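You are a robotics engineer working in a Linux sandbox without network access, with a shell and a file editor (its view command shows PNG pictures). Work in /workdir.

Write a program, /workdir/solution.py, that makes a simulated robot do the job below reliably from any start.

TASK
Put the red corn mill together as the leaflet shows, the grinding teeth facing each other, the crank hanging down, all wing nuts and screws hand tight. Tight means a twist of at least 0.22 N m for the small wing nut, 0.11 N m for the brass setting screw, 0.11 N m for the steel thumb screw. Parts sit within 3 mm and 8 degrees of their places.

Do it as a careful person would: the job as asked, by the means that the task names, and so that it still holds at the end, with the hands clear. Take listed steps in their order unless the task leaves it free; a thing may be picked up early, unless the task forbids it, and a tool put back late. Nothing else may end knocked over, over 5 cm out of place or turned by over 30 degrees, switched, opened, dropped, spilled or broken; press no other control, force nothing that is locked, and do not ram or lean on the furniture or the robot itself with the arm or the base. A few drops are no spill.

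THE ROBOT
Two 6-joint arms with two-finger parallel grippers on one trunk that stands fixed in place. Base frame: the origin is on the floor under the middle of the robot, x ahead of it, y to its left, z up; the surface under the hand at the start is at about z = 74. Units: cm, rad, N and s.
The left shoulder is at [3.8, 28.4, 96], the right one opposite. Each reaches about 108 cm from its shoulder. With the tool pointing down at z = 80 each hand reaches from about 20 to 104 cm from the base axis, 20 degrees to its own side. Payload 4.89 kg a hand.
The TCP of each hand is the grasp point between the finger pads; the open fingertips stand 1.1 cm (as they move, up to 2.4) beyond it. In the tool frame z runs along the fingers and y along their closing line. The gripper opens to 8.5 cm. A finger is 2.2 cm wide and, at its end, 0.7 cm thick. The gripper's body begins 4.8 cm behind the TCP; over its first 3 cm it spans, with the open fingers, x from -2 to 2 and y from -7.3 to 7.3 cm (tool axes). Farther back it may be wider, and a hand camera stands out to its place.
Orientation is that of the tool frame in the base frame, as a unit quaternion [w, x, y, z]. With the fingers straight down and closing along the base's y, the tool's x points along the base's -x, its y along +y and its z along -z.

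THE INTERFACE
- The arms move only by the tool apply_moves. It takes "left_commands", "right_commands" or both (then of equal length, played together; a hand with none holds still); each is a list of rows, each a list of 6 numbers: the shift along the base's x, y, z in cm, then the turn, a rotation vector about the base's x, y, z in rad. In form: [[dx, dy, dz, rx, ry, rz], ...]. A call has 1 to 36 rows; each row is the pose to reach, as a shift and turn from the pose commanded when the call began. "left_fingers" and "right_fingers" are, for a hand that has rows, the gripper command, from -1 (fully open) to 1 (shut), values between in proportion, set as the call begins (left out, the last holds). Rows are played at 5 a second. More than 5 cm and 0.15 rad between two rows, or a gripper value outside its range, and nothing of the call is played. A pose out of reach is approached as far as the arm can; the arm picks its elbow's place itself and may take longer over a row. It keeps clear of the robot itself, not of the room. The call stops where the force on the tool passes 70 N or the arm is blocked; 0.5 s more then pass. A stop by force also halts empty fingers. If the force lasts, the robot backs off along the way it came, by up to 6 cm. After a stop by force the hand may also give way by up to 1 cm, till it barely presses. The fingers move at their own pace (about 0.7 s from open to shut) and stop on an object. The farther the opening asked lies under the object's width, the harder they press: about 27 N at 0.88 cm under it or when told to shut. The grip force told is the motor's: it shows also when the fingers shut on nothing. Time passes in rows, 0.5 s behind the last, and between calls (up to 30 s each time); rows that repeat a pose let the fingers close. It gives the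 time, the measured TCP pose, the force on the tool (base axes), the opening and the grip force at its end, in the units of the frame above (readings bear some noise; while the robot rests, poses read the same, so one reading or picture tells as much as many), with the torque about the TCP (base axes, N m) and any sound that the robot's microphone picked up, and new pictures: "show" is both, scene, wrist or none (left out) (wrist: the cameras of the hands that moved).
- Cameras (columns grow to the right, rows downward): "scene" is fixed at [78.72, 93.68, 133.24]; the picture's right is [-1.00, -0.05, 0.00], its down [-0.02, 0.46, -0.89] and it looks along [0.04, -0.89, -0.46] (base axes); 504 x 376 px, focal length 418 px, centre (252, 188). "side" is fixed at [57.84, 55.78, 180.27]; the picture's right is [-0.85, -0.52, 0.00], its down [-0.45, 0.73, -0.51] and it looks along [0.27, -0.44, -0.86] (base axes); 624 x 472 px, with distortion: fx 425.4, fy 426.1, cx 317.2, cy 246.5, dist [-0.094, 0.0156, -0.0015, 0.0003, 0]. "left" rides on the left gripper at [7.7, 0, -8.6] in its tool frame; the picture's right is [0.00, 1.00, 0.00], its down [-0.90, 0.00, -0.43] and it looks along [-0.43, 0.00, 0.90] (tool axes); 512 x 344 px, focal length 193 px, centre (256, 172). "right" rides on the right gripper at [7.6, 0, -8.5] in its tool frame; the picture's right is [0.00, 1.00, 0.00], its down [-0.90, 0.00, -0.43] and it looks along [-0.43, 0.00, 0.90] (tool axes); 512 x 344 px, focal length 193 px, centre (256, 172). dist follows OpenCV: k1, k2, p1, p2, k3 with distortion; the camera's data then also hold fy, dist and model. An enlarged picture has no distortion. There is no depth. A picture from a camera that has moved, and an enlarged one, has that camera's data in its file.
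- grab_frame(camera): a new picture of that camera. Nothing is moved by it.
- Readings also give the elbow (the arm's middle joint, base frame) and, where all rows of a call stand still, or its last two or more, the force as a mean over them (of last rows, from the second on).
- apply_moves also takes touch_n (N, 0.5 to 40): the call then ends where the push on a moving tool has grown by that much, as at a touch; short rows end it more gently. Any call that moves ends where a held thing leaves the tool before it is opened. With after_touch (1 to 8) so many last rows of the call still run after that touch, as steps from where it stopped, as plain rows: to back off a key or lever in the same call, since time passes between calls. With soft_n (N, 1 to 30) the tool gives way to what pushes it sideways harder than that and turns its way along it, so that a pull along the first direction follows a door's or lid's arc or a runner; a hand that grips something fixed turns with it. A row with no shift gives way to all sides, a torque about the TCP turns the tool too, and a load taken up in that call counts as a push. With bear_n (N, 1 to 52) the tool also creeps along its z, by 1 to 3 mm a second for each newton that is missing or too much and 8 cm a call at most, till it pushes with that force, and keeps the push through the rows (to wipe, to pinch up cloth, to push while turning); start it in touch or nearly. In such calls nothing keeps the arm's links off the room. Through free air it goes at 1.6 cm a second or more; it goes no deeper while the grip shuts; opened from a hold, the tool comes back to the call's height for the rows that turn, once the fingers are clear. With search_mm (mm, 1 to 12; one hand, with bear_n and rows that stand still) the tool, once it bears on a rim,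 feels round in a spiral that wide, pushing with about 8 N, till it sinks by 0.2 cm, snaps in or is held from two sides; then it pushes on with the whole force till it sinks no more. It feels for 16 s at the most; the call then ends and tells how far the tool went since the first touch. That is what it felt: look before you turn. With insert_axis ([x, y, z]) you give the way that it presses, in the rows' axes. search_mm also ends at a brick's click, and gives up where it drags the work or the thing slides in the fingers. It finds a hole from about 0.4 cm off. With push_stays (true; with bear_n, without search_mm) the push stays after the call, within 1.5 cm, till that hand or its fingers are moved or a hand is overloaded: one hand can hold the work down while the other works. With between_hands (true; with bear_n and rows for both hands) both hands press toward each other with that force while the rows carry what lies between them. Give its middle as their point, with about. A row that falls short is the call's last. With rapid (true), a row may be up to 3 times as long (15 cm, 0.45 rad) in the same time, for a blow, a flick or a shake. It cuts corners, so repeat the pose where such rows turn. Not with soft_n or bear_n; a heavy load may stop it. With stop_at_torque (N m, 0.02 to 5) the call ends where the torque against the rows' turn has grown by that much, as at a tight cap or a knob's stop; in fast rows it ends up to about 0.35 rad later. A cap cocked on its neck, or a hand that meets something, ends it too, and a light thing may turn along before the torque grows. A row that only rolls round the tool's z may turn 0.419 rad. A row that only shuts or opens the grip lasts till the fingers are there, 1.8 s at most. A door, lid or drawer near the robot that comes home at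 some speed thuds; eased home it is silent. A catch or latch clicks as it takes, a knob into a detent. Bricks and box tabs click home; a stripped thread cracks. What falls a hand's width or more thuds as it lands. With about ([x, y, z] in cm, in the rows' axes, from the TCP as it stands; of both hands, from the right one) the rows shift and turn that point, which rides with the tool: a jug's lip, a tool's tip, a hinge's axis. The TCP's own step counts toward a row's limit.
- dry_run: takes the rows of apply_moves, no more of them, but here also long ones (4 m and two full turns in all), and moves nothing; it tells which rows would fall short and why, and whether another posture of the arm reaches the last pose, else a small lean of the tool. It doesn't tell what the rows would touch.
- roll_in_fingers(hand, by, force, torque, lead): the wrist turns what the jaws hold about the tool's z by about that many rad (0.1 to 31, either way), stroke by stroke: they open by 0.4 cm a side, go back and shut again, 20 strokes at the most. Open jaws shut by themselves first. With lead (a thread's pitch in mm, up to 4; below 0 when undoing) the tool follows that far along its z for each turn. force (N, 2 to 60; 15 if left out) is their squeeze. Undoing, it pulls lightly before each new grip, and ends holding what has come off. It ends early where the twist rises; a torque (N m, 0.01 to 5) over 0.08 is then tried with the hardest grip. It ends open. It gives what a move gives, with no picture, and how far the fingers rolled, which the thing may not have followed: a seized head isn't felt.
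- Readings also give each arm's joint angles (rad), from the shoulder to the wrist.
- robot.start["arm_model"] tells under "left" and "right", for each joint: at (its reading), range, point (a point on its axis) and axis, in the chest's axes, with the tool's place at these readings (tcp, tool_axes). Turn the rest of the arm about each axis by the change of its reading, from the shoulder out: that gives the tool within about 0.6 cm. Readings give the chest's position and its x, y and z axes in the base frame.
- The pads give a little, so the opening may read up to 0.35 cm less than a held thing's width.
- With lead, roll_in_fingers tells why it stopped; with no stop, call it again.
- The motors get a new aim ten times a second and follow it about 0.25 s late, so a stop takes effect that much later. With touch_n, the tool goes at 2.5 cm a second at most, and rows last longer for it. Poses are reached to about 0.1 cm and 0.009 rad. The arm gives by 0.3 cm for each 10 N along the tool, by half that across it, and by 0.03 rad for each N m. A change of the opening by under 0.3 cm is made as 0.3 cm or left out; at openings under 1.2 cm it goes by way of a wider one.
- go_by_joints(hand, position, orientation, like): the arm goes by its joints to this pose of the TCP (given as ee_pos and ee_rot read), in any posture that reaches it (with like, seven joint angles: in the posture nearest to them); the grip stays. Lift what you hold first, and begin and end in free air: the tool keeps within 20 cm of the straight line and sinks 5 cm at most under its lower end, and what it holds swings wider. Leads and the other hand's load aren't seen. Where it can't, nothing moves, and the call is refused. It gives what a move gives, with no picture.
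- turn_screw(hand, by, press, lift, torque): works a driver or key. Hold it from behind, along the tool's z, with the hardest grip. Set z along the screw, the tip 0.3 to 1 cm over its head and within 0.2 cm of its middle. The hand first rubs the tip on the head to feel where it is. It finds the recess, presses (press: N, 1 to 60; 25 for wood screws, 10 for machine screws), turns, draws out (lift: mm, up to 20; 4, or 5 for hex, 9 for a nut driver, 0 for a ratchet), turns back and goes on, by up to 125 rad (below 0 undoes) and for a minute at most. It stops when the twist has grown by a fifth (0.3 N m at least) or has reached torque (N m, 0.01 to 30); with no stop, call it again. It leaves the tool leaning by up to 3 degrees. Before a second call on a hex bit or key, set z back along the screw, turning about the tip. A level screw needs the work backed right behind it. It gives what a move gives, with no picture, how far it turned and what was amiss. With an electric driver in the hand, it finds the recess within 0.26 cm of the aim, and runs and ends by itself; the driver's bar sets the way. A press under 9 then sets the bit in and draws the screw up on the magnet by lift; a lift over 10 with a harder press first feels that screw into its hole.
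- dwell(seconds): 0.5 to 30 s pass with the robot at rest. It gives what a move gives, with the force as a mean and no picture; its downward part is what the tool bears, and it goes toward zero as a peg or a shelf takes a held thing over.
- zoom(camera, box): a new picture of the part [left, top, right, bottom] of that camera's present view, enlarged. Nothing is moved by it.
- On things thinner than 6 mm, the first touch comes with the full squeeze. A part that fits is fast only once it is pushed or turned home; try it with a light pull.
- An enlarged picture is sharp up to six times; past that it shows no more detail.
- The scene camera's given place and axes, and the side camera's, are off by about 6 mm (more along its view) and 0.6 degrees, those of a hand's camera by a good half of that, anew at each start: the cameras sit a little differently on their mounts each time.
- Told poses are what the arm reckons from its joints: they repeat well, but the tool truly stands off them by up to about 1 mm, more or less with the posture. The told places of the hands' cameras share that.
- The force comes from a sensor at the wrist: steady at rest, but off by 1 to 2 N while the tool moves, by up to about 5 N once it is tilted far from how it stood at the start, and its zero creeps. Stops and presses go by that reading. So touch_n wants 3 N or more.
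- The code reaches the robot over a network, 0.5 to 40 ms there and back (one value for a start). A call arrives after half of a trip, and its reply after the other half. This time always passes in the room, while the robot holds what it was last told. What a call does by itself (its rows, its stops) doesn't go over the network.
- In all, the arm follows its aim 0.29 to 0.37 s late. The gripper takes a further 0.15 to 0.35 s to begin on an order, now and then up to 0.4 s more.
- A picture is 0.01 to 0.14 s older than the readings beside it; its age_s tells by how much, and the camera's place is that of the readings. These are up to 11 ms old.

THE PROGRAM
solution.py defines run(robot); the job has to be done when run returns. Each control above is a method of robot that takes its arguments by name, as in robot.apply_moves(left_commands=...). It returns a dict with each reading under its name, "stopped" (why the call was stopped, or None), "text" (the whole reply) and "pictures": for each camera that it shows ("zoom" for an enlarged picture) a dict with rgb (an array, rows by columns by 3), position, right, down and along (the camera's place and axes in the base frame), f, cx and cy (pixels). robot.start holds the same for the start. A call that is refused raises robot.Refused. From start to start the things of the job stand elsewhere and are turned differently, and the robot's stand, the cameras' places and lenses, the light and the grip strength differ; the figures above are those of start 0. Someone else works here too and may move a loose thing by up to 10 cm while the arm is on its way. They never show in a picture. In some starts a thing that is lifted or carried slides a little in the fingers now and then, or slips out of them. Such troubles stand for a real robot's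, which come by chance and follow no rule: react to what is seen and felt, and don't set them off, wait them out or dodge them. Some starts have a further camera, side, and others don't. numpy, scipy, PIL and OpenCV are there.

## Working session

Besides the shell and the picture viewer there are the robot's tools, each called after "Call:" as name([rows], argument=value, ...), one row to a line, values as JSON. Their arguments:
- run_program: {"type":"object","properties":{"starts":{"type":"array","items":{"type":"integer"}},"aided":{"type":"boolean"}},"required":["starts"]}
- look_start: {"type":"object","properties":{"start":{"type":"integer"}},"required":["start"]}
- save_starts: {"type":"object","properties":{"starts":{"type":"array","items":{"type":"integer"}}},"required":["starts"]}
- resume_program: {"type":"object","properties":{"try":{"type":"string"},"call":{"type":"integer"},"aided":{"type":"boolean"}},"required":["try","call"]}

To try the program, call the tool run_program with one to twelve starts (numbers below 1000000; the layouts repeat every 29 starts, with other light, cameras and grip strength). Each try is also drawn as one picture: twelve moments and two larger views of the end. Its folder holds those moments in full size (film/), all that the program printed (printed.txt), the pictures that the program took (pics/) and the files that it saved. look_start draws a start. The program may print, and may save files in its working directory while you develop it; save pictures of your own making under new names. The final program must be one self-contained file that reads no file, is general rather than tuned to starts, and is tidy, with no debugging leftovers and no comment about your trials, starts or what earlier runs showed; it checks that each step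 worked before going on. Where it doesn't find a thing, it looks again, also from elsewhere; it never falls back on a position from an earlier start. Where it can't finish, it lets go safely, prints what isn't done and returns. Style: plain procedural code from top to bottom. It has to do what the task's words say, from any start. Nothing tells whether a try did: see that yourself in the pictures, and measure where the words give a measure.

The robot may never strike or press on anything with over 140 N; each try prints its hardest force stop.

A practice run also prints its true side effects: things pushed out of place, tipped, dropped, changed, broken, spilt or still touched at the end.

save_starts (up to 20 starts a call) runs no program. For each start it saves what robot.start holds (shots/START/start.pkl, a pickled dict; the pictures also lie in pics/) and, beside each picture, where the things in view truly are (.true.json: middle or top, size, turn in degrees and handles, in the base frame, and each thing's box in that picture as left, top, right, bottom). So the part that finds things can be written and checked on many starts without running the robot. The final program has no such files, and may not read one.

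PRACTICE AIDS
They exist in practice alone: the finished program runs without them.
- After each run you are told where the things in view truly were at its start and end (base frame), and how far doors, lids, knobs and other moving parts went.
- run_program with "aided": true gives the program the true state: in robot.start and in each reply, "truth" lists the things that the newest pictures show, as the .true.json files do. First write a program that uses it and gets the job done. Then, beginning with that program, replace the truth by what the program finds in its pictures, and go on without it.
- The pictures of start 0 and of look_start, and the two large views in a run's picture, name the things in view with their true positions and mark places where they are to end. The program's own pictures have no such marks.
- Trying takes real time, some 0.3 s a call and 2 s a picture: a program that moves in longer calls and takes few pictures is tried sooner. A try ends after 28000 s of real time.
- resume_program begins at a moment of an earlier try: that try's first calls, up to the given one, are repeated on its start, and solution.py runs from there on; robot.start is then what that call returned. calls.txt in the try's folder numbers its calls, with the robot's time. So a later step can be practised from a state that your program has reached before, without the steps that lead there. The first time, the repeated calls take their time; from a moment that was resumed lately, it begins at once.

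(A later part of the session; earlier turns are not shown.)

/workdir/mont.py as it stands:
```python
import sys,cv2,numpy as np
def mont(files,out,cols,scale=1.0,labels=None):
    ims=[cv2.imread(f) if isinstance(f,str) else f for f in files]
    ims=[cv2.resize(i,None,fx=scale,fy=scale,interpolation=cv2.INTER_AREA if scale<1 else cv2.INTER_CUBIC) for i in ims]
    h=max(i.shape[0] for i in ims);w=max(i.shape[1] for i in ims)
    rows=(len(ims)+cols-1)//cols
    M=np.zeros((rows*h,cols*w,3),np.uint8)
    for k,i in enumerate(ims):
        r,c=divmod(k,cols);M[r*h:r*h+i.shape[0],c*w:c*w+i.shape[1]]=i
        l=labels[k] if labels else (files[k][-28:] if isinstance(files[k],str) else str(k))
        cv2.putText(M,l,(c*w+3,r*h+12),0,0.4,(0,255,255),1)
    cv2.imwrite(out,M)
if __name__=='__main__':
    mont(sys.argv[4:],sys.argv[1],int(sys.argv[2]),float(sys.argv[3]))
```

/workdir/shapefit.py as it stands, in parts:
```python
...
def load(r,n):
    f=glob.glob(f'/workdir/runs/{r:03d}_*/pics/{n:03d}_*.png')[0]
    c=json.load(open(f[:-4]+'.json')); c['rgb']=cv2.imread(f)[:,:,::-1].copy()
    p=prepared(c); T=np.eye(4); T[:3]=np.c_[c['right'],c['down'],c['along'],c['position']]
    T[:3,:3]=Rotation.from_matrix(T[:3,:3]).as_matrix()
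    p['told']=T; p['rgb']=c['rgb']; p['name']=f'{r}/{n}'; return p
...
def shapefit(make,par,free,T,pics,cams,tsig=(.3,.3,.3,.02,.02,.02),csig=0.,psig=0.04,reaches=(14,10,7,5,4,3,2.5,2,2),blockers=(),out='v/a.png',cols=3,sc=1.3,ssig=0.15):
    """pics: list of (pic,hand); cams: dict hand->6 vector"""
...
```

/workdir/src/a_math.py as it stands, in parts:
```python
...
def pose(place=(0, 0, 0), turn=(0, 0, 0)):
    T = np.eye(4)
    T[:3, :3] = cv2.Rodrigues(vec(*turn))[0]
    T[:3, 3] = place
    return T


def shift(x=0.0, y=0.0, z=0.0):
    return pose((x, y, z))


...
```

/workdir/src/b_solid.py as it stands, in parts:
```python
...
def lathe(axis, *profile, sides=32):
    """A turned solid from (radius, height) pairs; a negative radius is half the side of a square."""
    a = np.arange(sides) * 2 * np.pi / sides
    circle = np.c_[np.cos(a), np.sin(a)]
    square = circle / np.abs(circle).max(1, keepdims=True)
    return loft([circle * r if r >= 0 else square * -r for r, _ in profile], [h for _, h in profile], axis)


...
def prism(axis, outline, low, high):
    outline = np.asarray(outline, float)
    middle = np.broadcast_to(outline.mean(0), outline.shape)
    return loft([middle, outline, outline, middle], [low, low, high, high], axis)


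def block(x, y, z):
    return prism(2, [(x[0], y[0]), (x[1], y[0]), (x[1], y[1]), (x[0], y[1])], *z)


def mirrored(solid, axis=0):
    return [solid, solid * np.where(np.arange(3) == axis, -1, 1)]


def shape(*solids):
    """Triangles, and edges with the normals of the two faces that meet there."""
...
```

View /workdir/v/a.png

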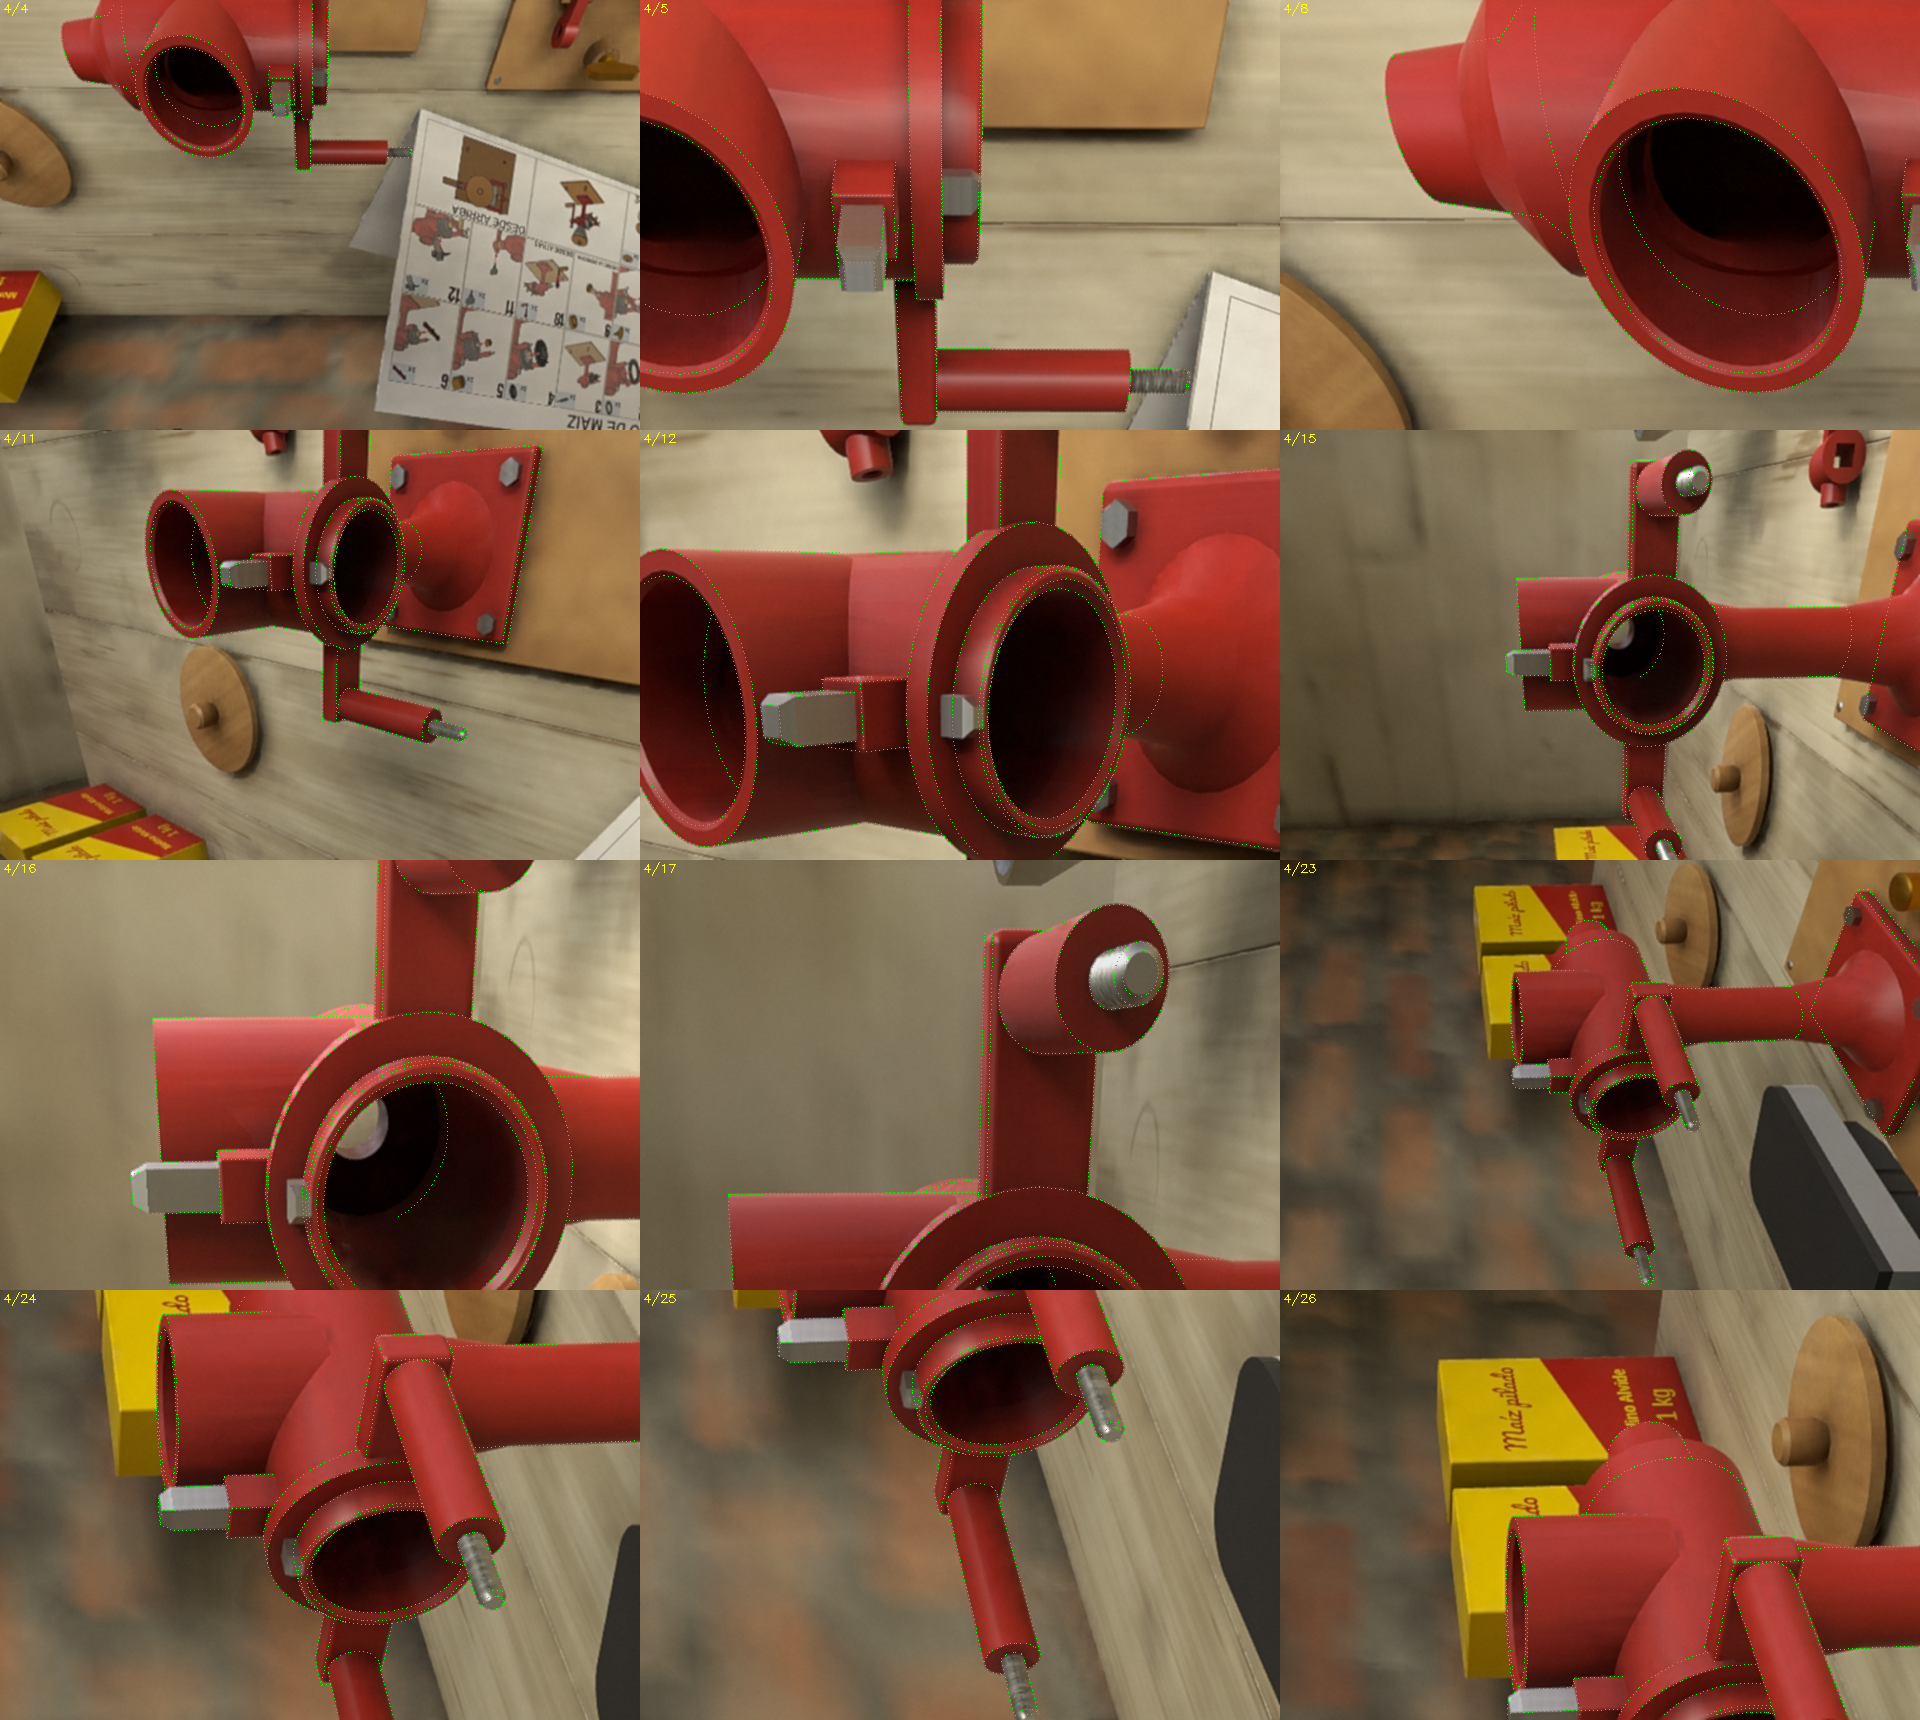

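```bash
cd /workdir; cat > f2.py <<'E'
exec(open('f1.py').read().split("if __name__")[0])
par,T,cams=pickle.load(open('body.pkl','rb'))
par.update(yc=-10.7,yc2=-11.9,rc=1.4,zn2=2.0,fz0=-15.5)
pics=[(load(4,n),'right') for n in (32,37)]
_,_,c2=shapefit(body,par,[],T,pics,cams,tsig=[1e-4]*6,csig=1,reaches=(16,12,8,6,4,3,2))
cams['right']=c2['right']
pics=[(load(4,n),'right') for n in (32,33,37,38)]+[(load(4,n),'left') for n in (8,26,4,5,11,12,15,16,17,23,24,25)]+[(load(5,87),'right'),(load(5,79),'right'),(load(3,5),'left'),(load(3,3),'left')]
par,T,cams=shapefit(body,par,list(par),T,pics,cams,csig=1,cols=3,sc=1.)
pickle.dump((par,T,cams),open('body2.pkl','wb'))
im=cv2.imread('v/a.png'); cv2.imwrite('v/a.png',im[:688])
E
time python3 f2.py
```

```text
inl [0.66, 0.69]

pose [85.675  0.27  90.576] [-0.003 -0.    -0.001]
{'left': array([-0.072, -0.171, -0.257,  0.006, -0.002, -0.003]), 'right': array([-0.061,  0.217, -0.711, -0.002, -0.006, -0.004])}
[[ 0.008 -0.013 -0.006  0.     0.     0.   ]
 [-0.008  0.015 -0.001 -0.    -0.    -0.   ]]
inl [0.75, 0.76, 0.79, 0.76, 0.72, 0.76, 0.81, 0.83, 0.76, 0.75, 0.73, 0.82, 0.82, 0.8, 0.77, 0.78, 0.58, 0.17, 0.92, 0.71]
rb=2.037, ch=0.159, rs=2.404, ch2=0.106, yf=-0.805, rf=3.094, yf2=-1.416, ro=2.690, yc=-10.802, rc=1.497, yc2=-12.000, rr=1.292, yr=-13.596, rh=0.873, rn=2.696, zn=5.185, rni=2.271, zn2=1.776?, yn=-6.303, xa=6.344, ya0=-1.944, ya1=-1.019, za=0.856, rp=0.743, ys=3.993, rt=0.297, yt=5.647, xs=5.599, lx=0.586, ly=0.592, yp=-2.310, lz=4.001, px=0.407, py=0.413, pz=5.798, cr=1.509, cr2=1.463, ycol=-6.297, fx=4.745, fy=4.916, fz0=-15.351, fz=-14.629
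pose [85.596  0.32  90.534] [-0.002 -0.    -0.001]
{'left': array([-0.029, -0.208, -0.367,  0.006, -0.002, -0.003]), 'right': array([-0.023,  0.192, -0.905, -0.003, -0.008, -0.006])}
[[ 0.003  0.002 -0.023  0.     0.     0.   ]
 [-0.003  0.007  0.017 -0.    -0.    -0.   ]
 [-0.001 -0.001  0.008 -0.     0.     0.   ]
 [ 0.014  0.012  0.005 -0.     0.    -0.   ]
 [ 0.006  0.009 -0.013 -0.    -0.     0.   ]
 [-0.016 -0.012  0.006  0.    -0.    -0.   ]
 [-0.    -0.005  0.003  0.     0.    -0.   ]
 [ 0.001 -0.005  0.002  0.    -0.    -0.   ]
 [-0.003 -0.008 -0.007  0.    -0.     0.   ]]
real	0m11.300s
user	0m19.312s
sys	0m2.183s
```

View /workdir/v/a.png

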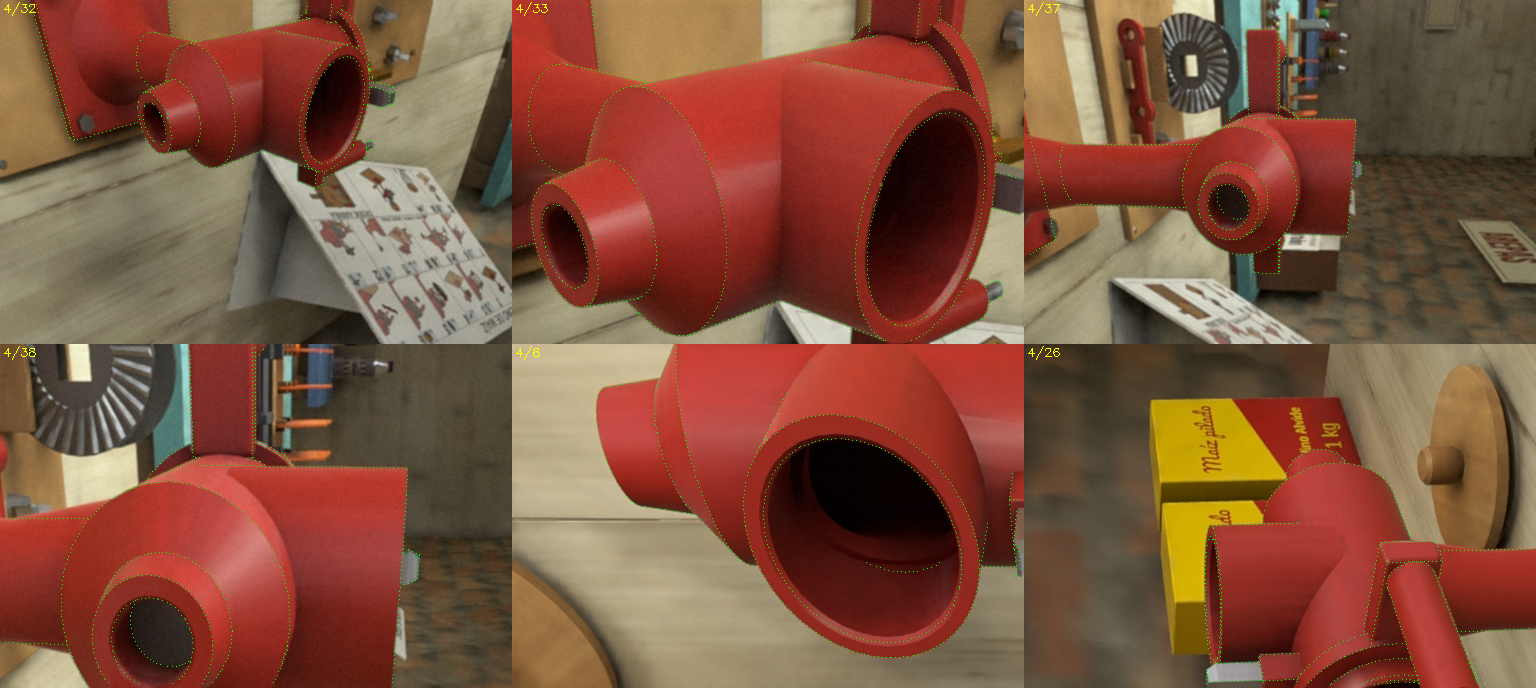

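```bash
cd /workdir; cat > f3.py <<'E'
exec(open('shapefit.py').read())
_,TM,cams=pickle.load(open('body2.pkl','rb'))
def G(p): return type('o',(),p)
def Ls(h,r,*ns): return [(load(r,n),h) for n in ns]
def ring(p):
    g=G(p); return shape(lathe(1,(g.ri+g.c,0),(g.ro,0),(g.ro,g.t),(g.ri,g.t),(g.ri,g.c),(g.ri+g.c,0)))
def disc(p):
    g=G(p); return shape(lathe(1,(-g.s,0),(g.ro,0),(g.ro,g.t),(g.rh,g.t),(g.rh,g.l),(-g.s,g.l),(-g.s,0)))
def auger(p):
    g=G(p)
    a=lathe(1,(0,g.y0),(-g.s0,g.y0),(-g.s1,g.y1),(-g.s1,g.y2),(g.rj,g.y2),(g.rj,g.y3),(g.rc,g.y3),(g.rf,g.y4),(g.rf,g.y5),(g.rk,g.y5),(g.rk,g.y6),(g.rf,g.y6),(g.rf,0),(-g.s2,0),(-g.s2,g.y7),(-g.s3,g.y8),(g.rp,g.y8),(g.rp,g.y9-.1),(g.rp-.1,g.y9),(0,g.y9))
    t=np.arange(0,g.n*24+1)/24 if False else np.linspace(0,4.6,112)
    sec=np.array([(g.rk-.1,-g.w0),(g.rf,-g.w1),(g.rf,g.w1),(g.rk-.1,g.w0)])
    ang=2*np.pi*t+np.pi/2
    hel=np.stack([sec[None,:,0]*np.cos(ang)[:,None],g.yh+g.pitch*t[:,None]+sec[None,:,1],sec[None,:,0]*np.sin(ang)[:,None]],-1)
    return shape(a,hel)
def yoke(p):
    g=G(p)
    return shape(lathe(1,(g.hc,g.c0),(g.rc,g.c0),(g.rc,g.c1),(g.hc,g.c1),(g.hc,g.c0)),*mirrored(lathe(1,(g.he,-g.e),(g.re,-g.e),(g.re,g.e),(g.he,g.e),(g.he,-g.e))+(5.6,0,0)),*mirrored(block((.8,5.1),(-g.b,g.b),(-g.h,g.h))))
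def nut(p):
    g=G(p)
    return shape(lathe(2,(g.h,0),(g.r0,0),(g.r1,g.z),(g.h,g.z),(g.h,0),sides=24),*mirrored(prism(1,[(.5,g.a0),(g.x1,g.a1),(g.x2,g.a2),(g.x3,g.a3),(.5,g.a4)],-g.t,g.t)))
def screw(p):
    g=G(p)
    half=[(g.x0,g.z0),(g.x1,g.z1),(g.x1,g.z2),(g.x3,g.z3)]
    return shape(lathe(2,(0,0),(g.r,0),(g.r,g.zc),(g.rc,g.zc),(g.rc,g.zc1),(g.rc2,g.zc2),(0,g.zc2),sides=24),prism(1,half+[(-x,z) for x,z in half[::-1]],-g.t,g.t))
def thimble(p):
    g=G(p); return shape(lathe(2,(0,0),(g.r,0),(g.r,g.z),(g.r2,g.z2),(0,g.z2)))
def collar(p):
    g=G(p); return shape(lathe(2,(g.ri,0),(g.ro,0),(g.ro,g.z),(g.ri+g.c,g.z),(g.ri,g.z-g.c),(g.ri,0)))
def crank(p):
    g=G(p)
    hub=lathe(1,(-g.s,-g.l),(g.r,-g.l),(g.r,g.l),(-g.s,g.l),(-g.s,-g.l))
    boss=lathe(2,(g.rb,1),(g.rb,g.zb),(.3,g.zb),(.3,1),sides=24)+(0,g.yb,0)
    arm=prism(1,[(-g.w0,-1),(g.w0,-1),(g.w1,g.za),(-g.w1,g.za)],g.a0,g.a1)
    grip=lathe(1,(0,g.a0),(g.g0,g.a0),(g.g1,g.gy1),(g.g2,g.gy2),(g.g3,g.gy3),(g.g4,g.gy4),(0,g.gy4),sides=24)+(0,0,g.zg)
    return shape(hub,boss,arm,grip)
def hopper(p):
    g=G(p); return shape(lathe(2,(g.ri,0),(g.r,0),(g.r,g.z1),(g.r1,g.z1),(g.R,g.z2),(g.R2,g.z3),(g.Ri,g.z3),(g.Ri,g.z2),(g.ri,g.z1),(g.ri,0)))
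def cover(p):
    g=G(p); return shape(lathe(2,(0,0),(g.r0,0),(g.r0,g.z0),(g.R,g.z0),(g.R,g.z1),(g.R2,g.z2),(g.rk,g.z3),(g.rk2,g.z4),(g.rk3,g.z5),(0,g.z5)))
def go(name,make,par,T,pics,fixed=(),**kw):
    print(name); big=kw.pop('big',(14,10,8,6,4,3))
    _,T,_=shapefit(make,par,[],T,pics,cams,reaches=big,out=f'v/{name}.png',**kw)
    return shapefit(make,par,[k for k in par if k not in fixed],T,pics,cams,out=f'v/{name}.png',**kw)
if __name__=='__main__':
    ts=(.3,.3,.3,.02,1e-4,.02)
    go('ring',ring,dict(ri=2.45,c=.1,ro=4.,t=.7),shift(80.5,34.5,79),Ls('left',5,22,33,47,13),tsig=ts,cols=4,sc=1,blockers=[(shape(rod(1,4.05,-.5,.3)),shift(80.5,28,79.05))])
    go('disc',disc,dict(s=.85,ro=4.05,t=.7,rh=1.5,l=2.0),shift(80.5,27.65,79.05),Ls('left',5,23,36,43,13),tsig=(.3,.3,.3,.02,.02,.02),cols=4,sc=1)
    go('auger',auger,dict(y0=-17.9,s0=.35,s1=.55,y1=-17.4,y2=-15.25,rj=.78,y3=-11.95,rc=.9,rf=1.97,y4=-10.95,y5=-10.65,rk=1.2,y6=-.4,s2=.83,y7=1.25,s3=.55,y8=1.7,rp=.5,y9=2.9,w0=.33,w1=.2,yh=-10.,pitch=2.0),shift(70.2,34.95,77.8),Ls('left',5,4,5,6,7,14,15,16,34),tsig=(.3,.3,.3,.02,.02,.02),cols=4,sc=1)
    go('yoke',yoke,dict(hc=.4,rc=1.05,c0=-.7,c1=.7,he=.35,re=1.05,e=.55,b=.45,h=.7),shift(84,20.2,76.05),Ls('left',5,24,44,45,46),cols=4,sc=1)
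    mont([f'v/{n}.png' for n in ('ring','disc','yoke')],'v/b.png',1)
    a=np.vstack([cv2.imread(f'v/{n}.png') for n in ('ring','disc','auger','yoke')]); cv2.imwrite('v/a.png',a)
E
time python3 f3.py
```

```text
ring
inl [0.72, 0.5, 0.42, 0.75]

pose [80.509 34.56  79.194] [-0.001  0.     0.004]
inl [0.79, 0.75, 0.71, 0.73]
ri=2.451, c=0.108, ro=4.091, t=0.688
pose [80.564 34.526 79.068] [-0.001 -0.    -0.   ]
disc
inl [0.79, 0.46, 0.62, 0.69]

pose [80.532 27.64  79.169] [-0.    -0.009  0.   ]
inl [0.95, 0.58, 0.71, 0.69]
s=0.831, ro=4.090, t=0.686, rh=1.590, l=2.024
pose [80.568 27.631 79.104] [-0.003 -0.003  0.   ]
auger
inl [0.38, 0.58, 0.26, 0.15, 0.6, 0.32, 0.17, 0.2]

pose [70.241 34.907 77.845] [-0.     0.081 -0.   ]
inl [0.48, 0.82, 0.31, 0.32, 0.85, 0.41, 0.36, 0.46]
y0=-17.843?, s0=0.319, s1=0.563, y1=-17.234?, y2=-15.051?, rj=0.802, y3=-11.810, rc=1.110, rf=1.993, y4=-10.923, y5=-10.624, rk=1.204, y6=-0.492, s2=0.804, y7=1.069, s3=0.523, y8=1.625, rp=0.500, y9=2.952, w0=0.419?, w1=0.205, yh=-9.954, pitch=2.003
pose [70.276 34.855 77.797] [-0.     0.096 -0.   ]
yoke
inl [0.65, 0.62, 0.51, 0.5]

pose [84.019 20.025 76.145] [-0.001  0.    -0.   ]
inl [0.74, 0.84, 0.86, 0.83]
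hc=0.407?, rc=1.081, c0=-0.512, c1=0.899, he=0.490, re=1.089, e=0.504, b=0.454, h=0.704
pose [84.05  20.027 76.138] [-0.002  0.     0.   ]
real	0m8.424s
user	0m14.426s
sys	0m1.666s
```

View /workdir/v/a.png

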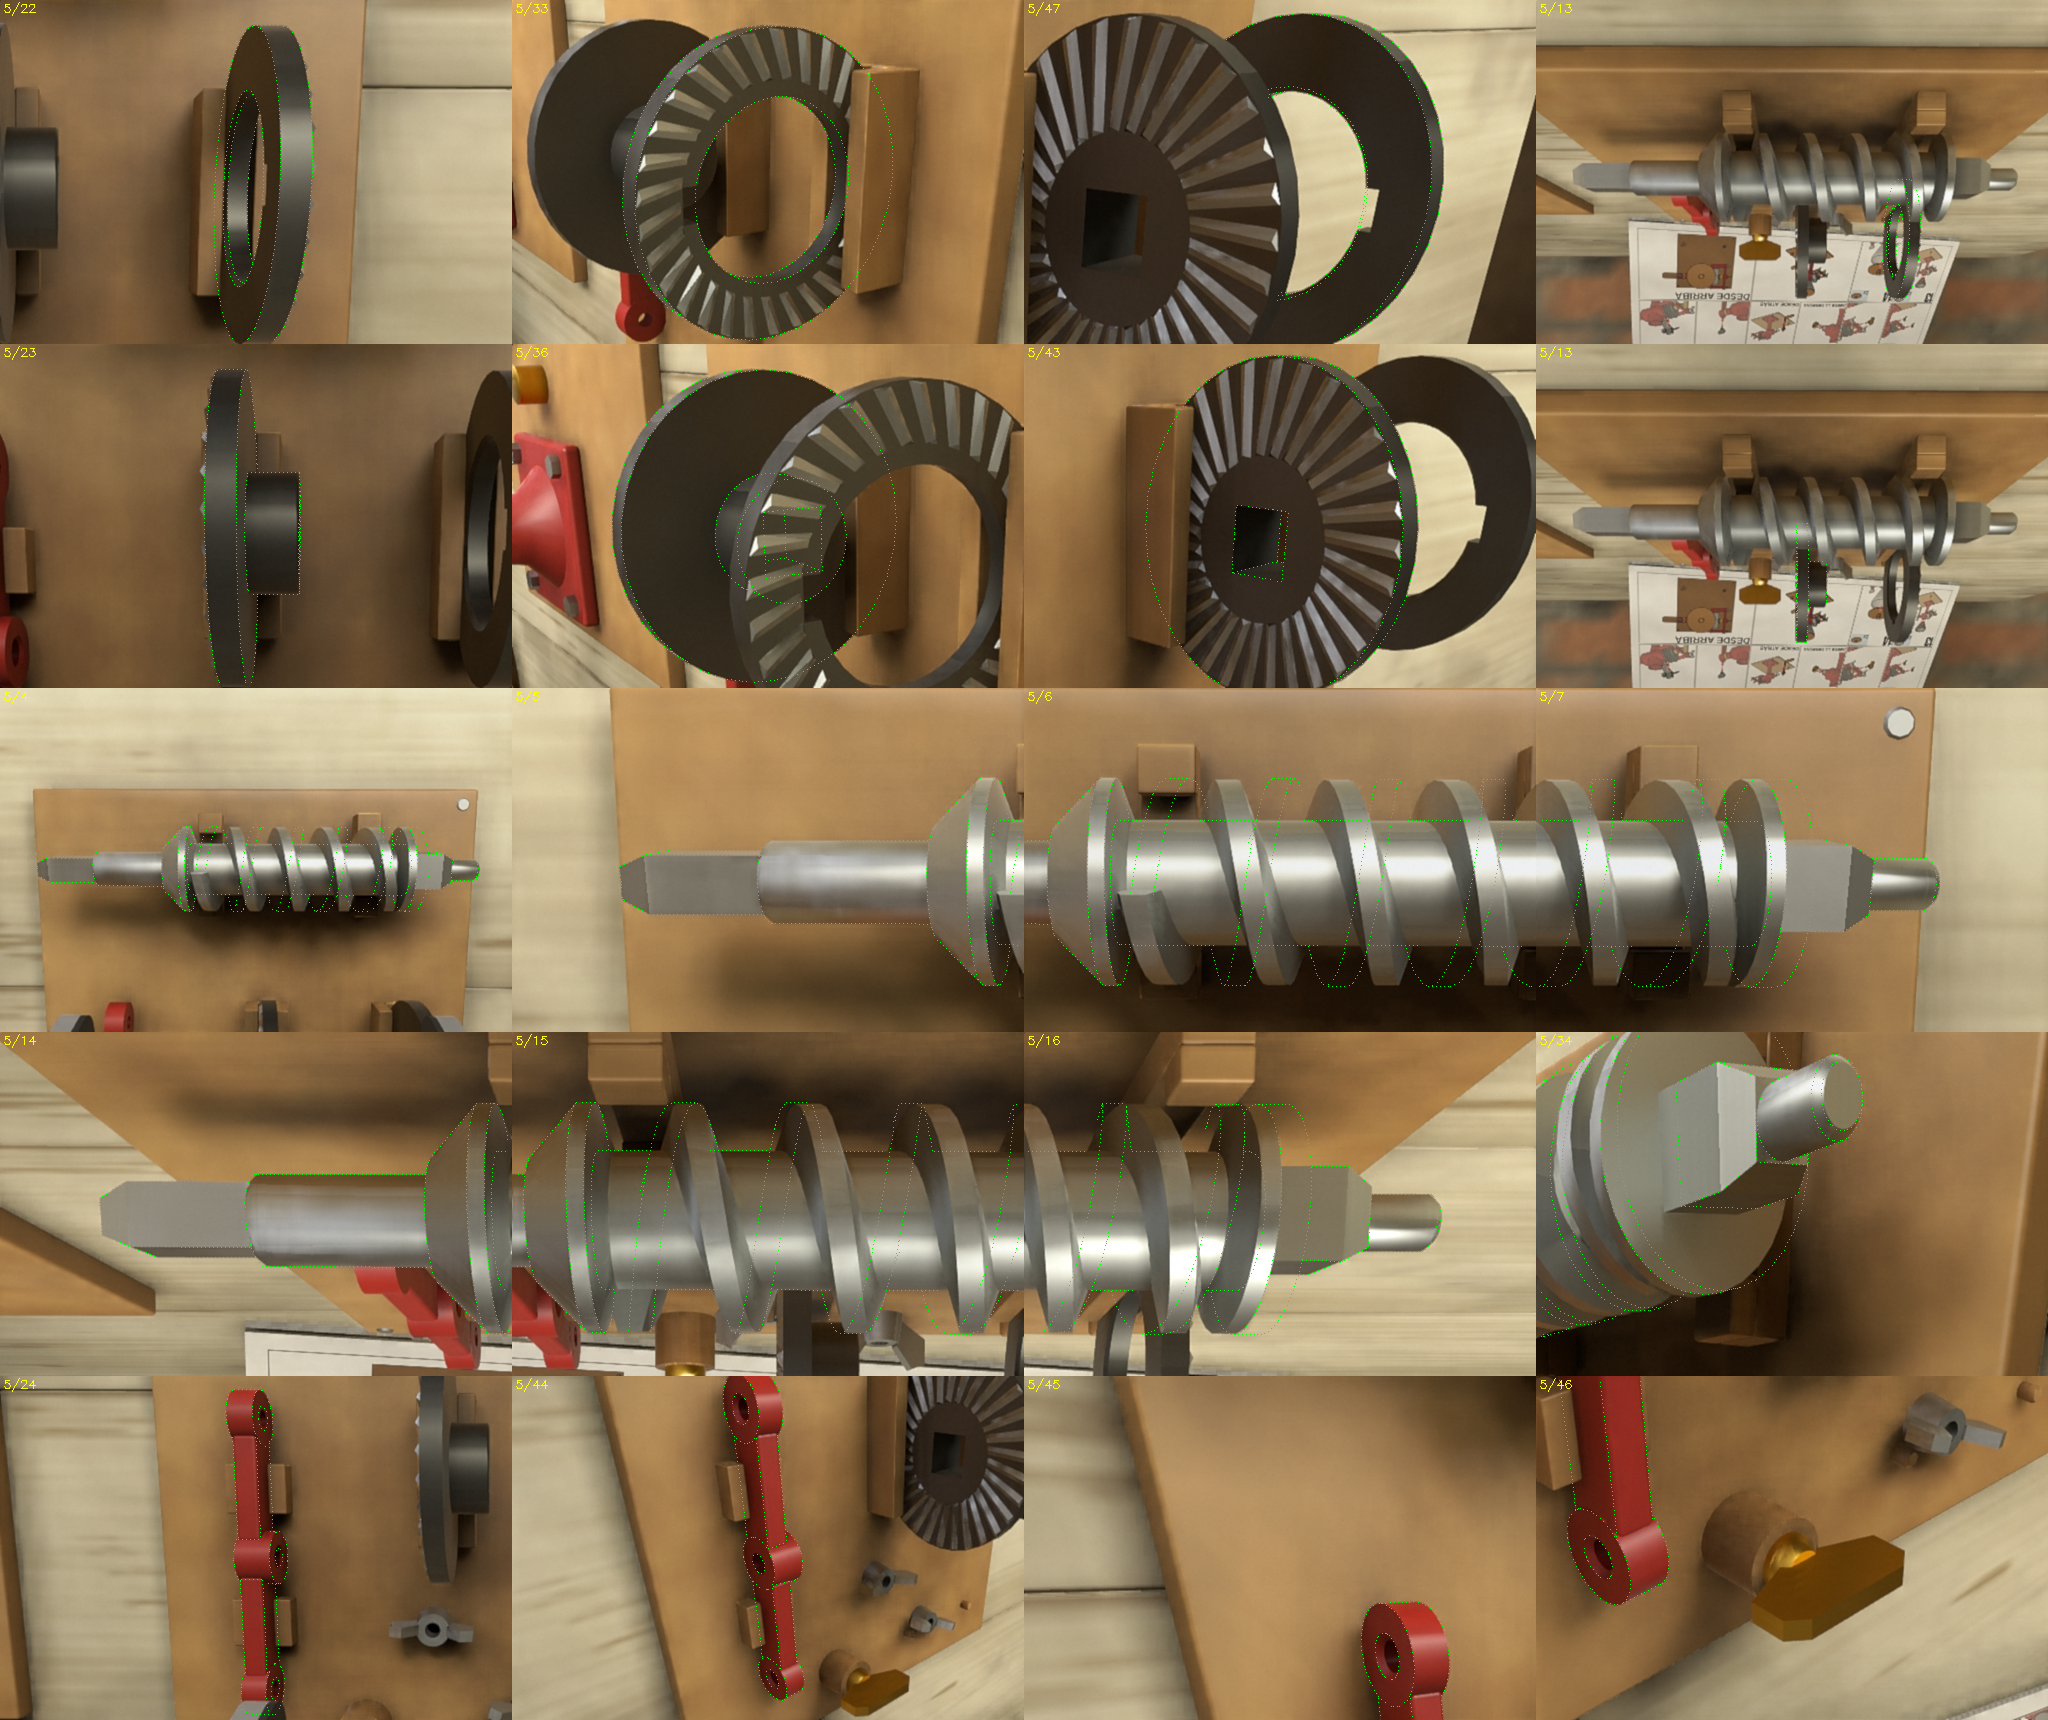

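```bash
cd /workdir; sed -i 's/ang=2\*np.pi\*t+np.pi\/2/ang=-2*np.pi*t+np.pi\/2/; s/np.linspace(0,4.6,112)/np.linspace(0,4.5,109)/' f3.py; cat > f4.py <<'E'
exec(open('f3.py').read().split("if __name__")[0])
ts=(.3,.3,.3,.02,.02,.02); tz=(.3,.3,.3,.005,.005,.1)
go('auger',auger,dict(y0=-17.4,s0=.32,s1=.56,y1=-16.8,y2=-14.6,rj=.8,y3=-11.4,rc=1.1,rf=2,y4=-10.5,y5=-10.2,rk=1.2,y6=-.3,s2=.8,y7=1.5,s3=.52,y8=2.05,rp=.5,y9=3.4,w0=.35,w1=.2,yh=-9.6,pitch=2.0),pose((70.27,34.42,77.8),(0,.09,0)),Ls('left',5,5,6,7,16,4,14,15,34),tsig=ts,cols=4,sc=1,big=(6,5,4,3))
pn=dict(h=.28,r0=.75,r1=.58,z=1.0,a0=.2,x1=1.7,a1=1.2,x2=1.6,a2=1.9,x3=1.05,a3=1.9,a4=.9,t=.2)
go('nut',nut,pn,pose((90.9,31.3,75),(0,0,np.radians(72))),Ls('left',5,26,35,46,44),tsig=tz,cols=4,sc=1,ssig=.25,reaches=(20,16,14,10,7,5,4,3,2.5,2,2))
go('sscr',screw,dict(r=.4,zc=2.1,rc=.6,zc1=2.4,rc2=.45,zc2=2.7,x0=.6,z0=2.5,x1=2,z1=3.1,z2=3.7,x3=1.5,z3=4,t=.25),pose((91.5,24.2,75.2),(0,0,np.pi/2)),Ls('left',5,27,35,46,13),tsig=tz,cols=4,sc=1,blockers=[(shape(rod(2,1.1,75,77)),shift(91.5,24.2,0))])
go('tscr',screw,dict(r=.3,zc=1.8,rc=.6,zc1=2.2,rc2=.45,zc2=2.5,x0=.45,z0=2.3,x1=1.4,z1=2.8,z2=3.6,x3=.9,z3=4,t=.25),pose((70.5,-14.5,75.2),(0,0,np.pi/2)),Ls('right',5,81,89,105)+Ls('left',5,72),tsig=tz,cols=4,sc=1,blockers=[(shape(rod(2,1.1,75,77)),shift(70.5,-14.5,0))])
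go('thim',thimble,dict(r=1,z=1.5,r2=.8,z2=1.6),pose((78,-6.7,75)),Ls('right',5,79,87)+Ls('left',5,71)+Ls('right',5,103),tsig=tz,cols=4,sc=1)
a=np.vstack([cv2.imread(f'v/{n}.png')[:344] for n in ('auger','nut','sscr','tscr','thim')]); cv2.imwrite('v/a.png',a)
E
time python3 f4.py
```

```text
auger
inl [0.79, 0.44, 0.31, 0.26, 0.56, 0.83, 0.46, 0.56]

pose [70.304 34.427 77.788] [-0.     0.097 -0.001]
inl [0.82, 0.47, 0.55, 0.51, 0.64, 0.85, 0.48, 0.68]
y0=-17.349, s0=0.319, s1=0.563, y1=-16.738?, y2=-14.552, rj=0.802, y3=-11.316, rc=1.115, rf=1.987, y4=-10.432, y5=-10.133, rk=1.208, y6=-0.339, s2=0.804, y7=1.557, s3=0.523, y8=2.115, rp=0.499, y9=3.442, w0=0.309?, w1=0.208, yh=-9.514, pitch=1.981
pose [70.276 34.366 77.801] [-0.     0.096 -0.   ]
nutTraceback (most recent call last):
  File "/workdir/f4.py", line 5, in <module>
    go('nut',nut,pn,pose((90.9,31.3,75),(0,0,np.radians(72))),Ls('left',5,26,35,46,44),tsig=tz,cols=4,sc=1,ssig=.25,reaches=(20,16,14,10,7,5,4,3,2.5,2,2))
    ~~^^^^^^^^^^^^^^^^^^^^^^^^^^^^^^^^^^^^^^^^^^^^^^^^^^^^^^^^^^^^^^^^^^^^^^^^^^^^^^^^^^^^^^^^^^^^^^^^^^^^^^^^^^^^^^^^^^^^^^^^^^^^^^^^^^^^^^^^^^^^^^^^^^^^
  File "<string>", line 44, in go
TypeError: __main__.shapefit() got multiple values for keyword argument 'reaches'

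real	0m5.414s
user	0m9.069s
sys	0m1.351s
```

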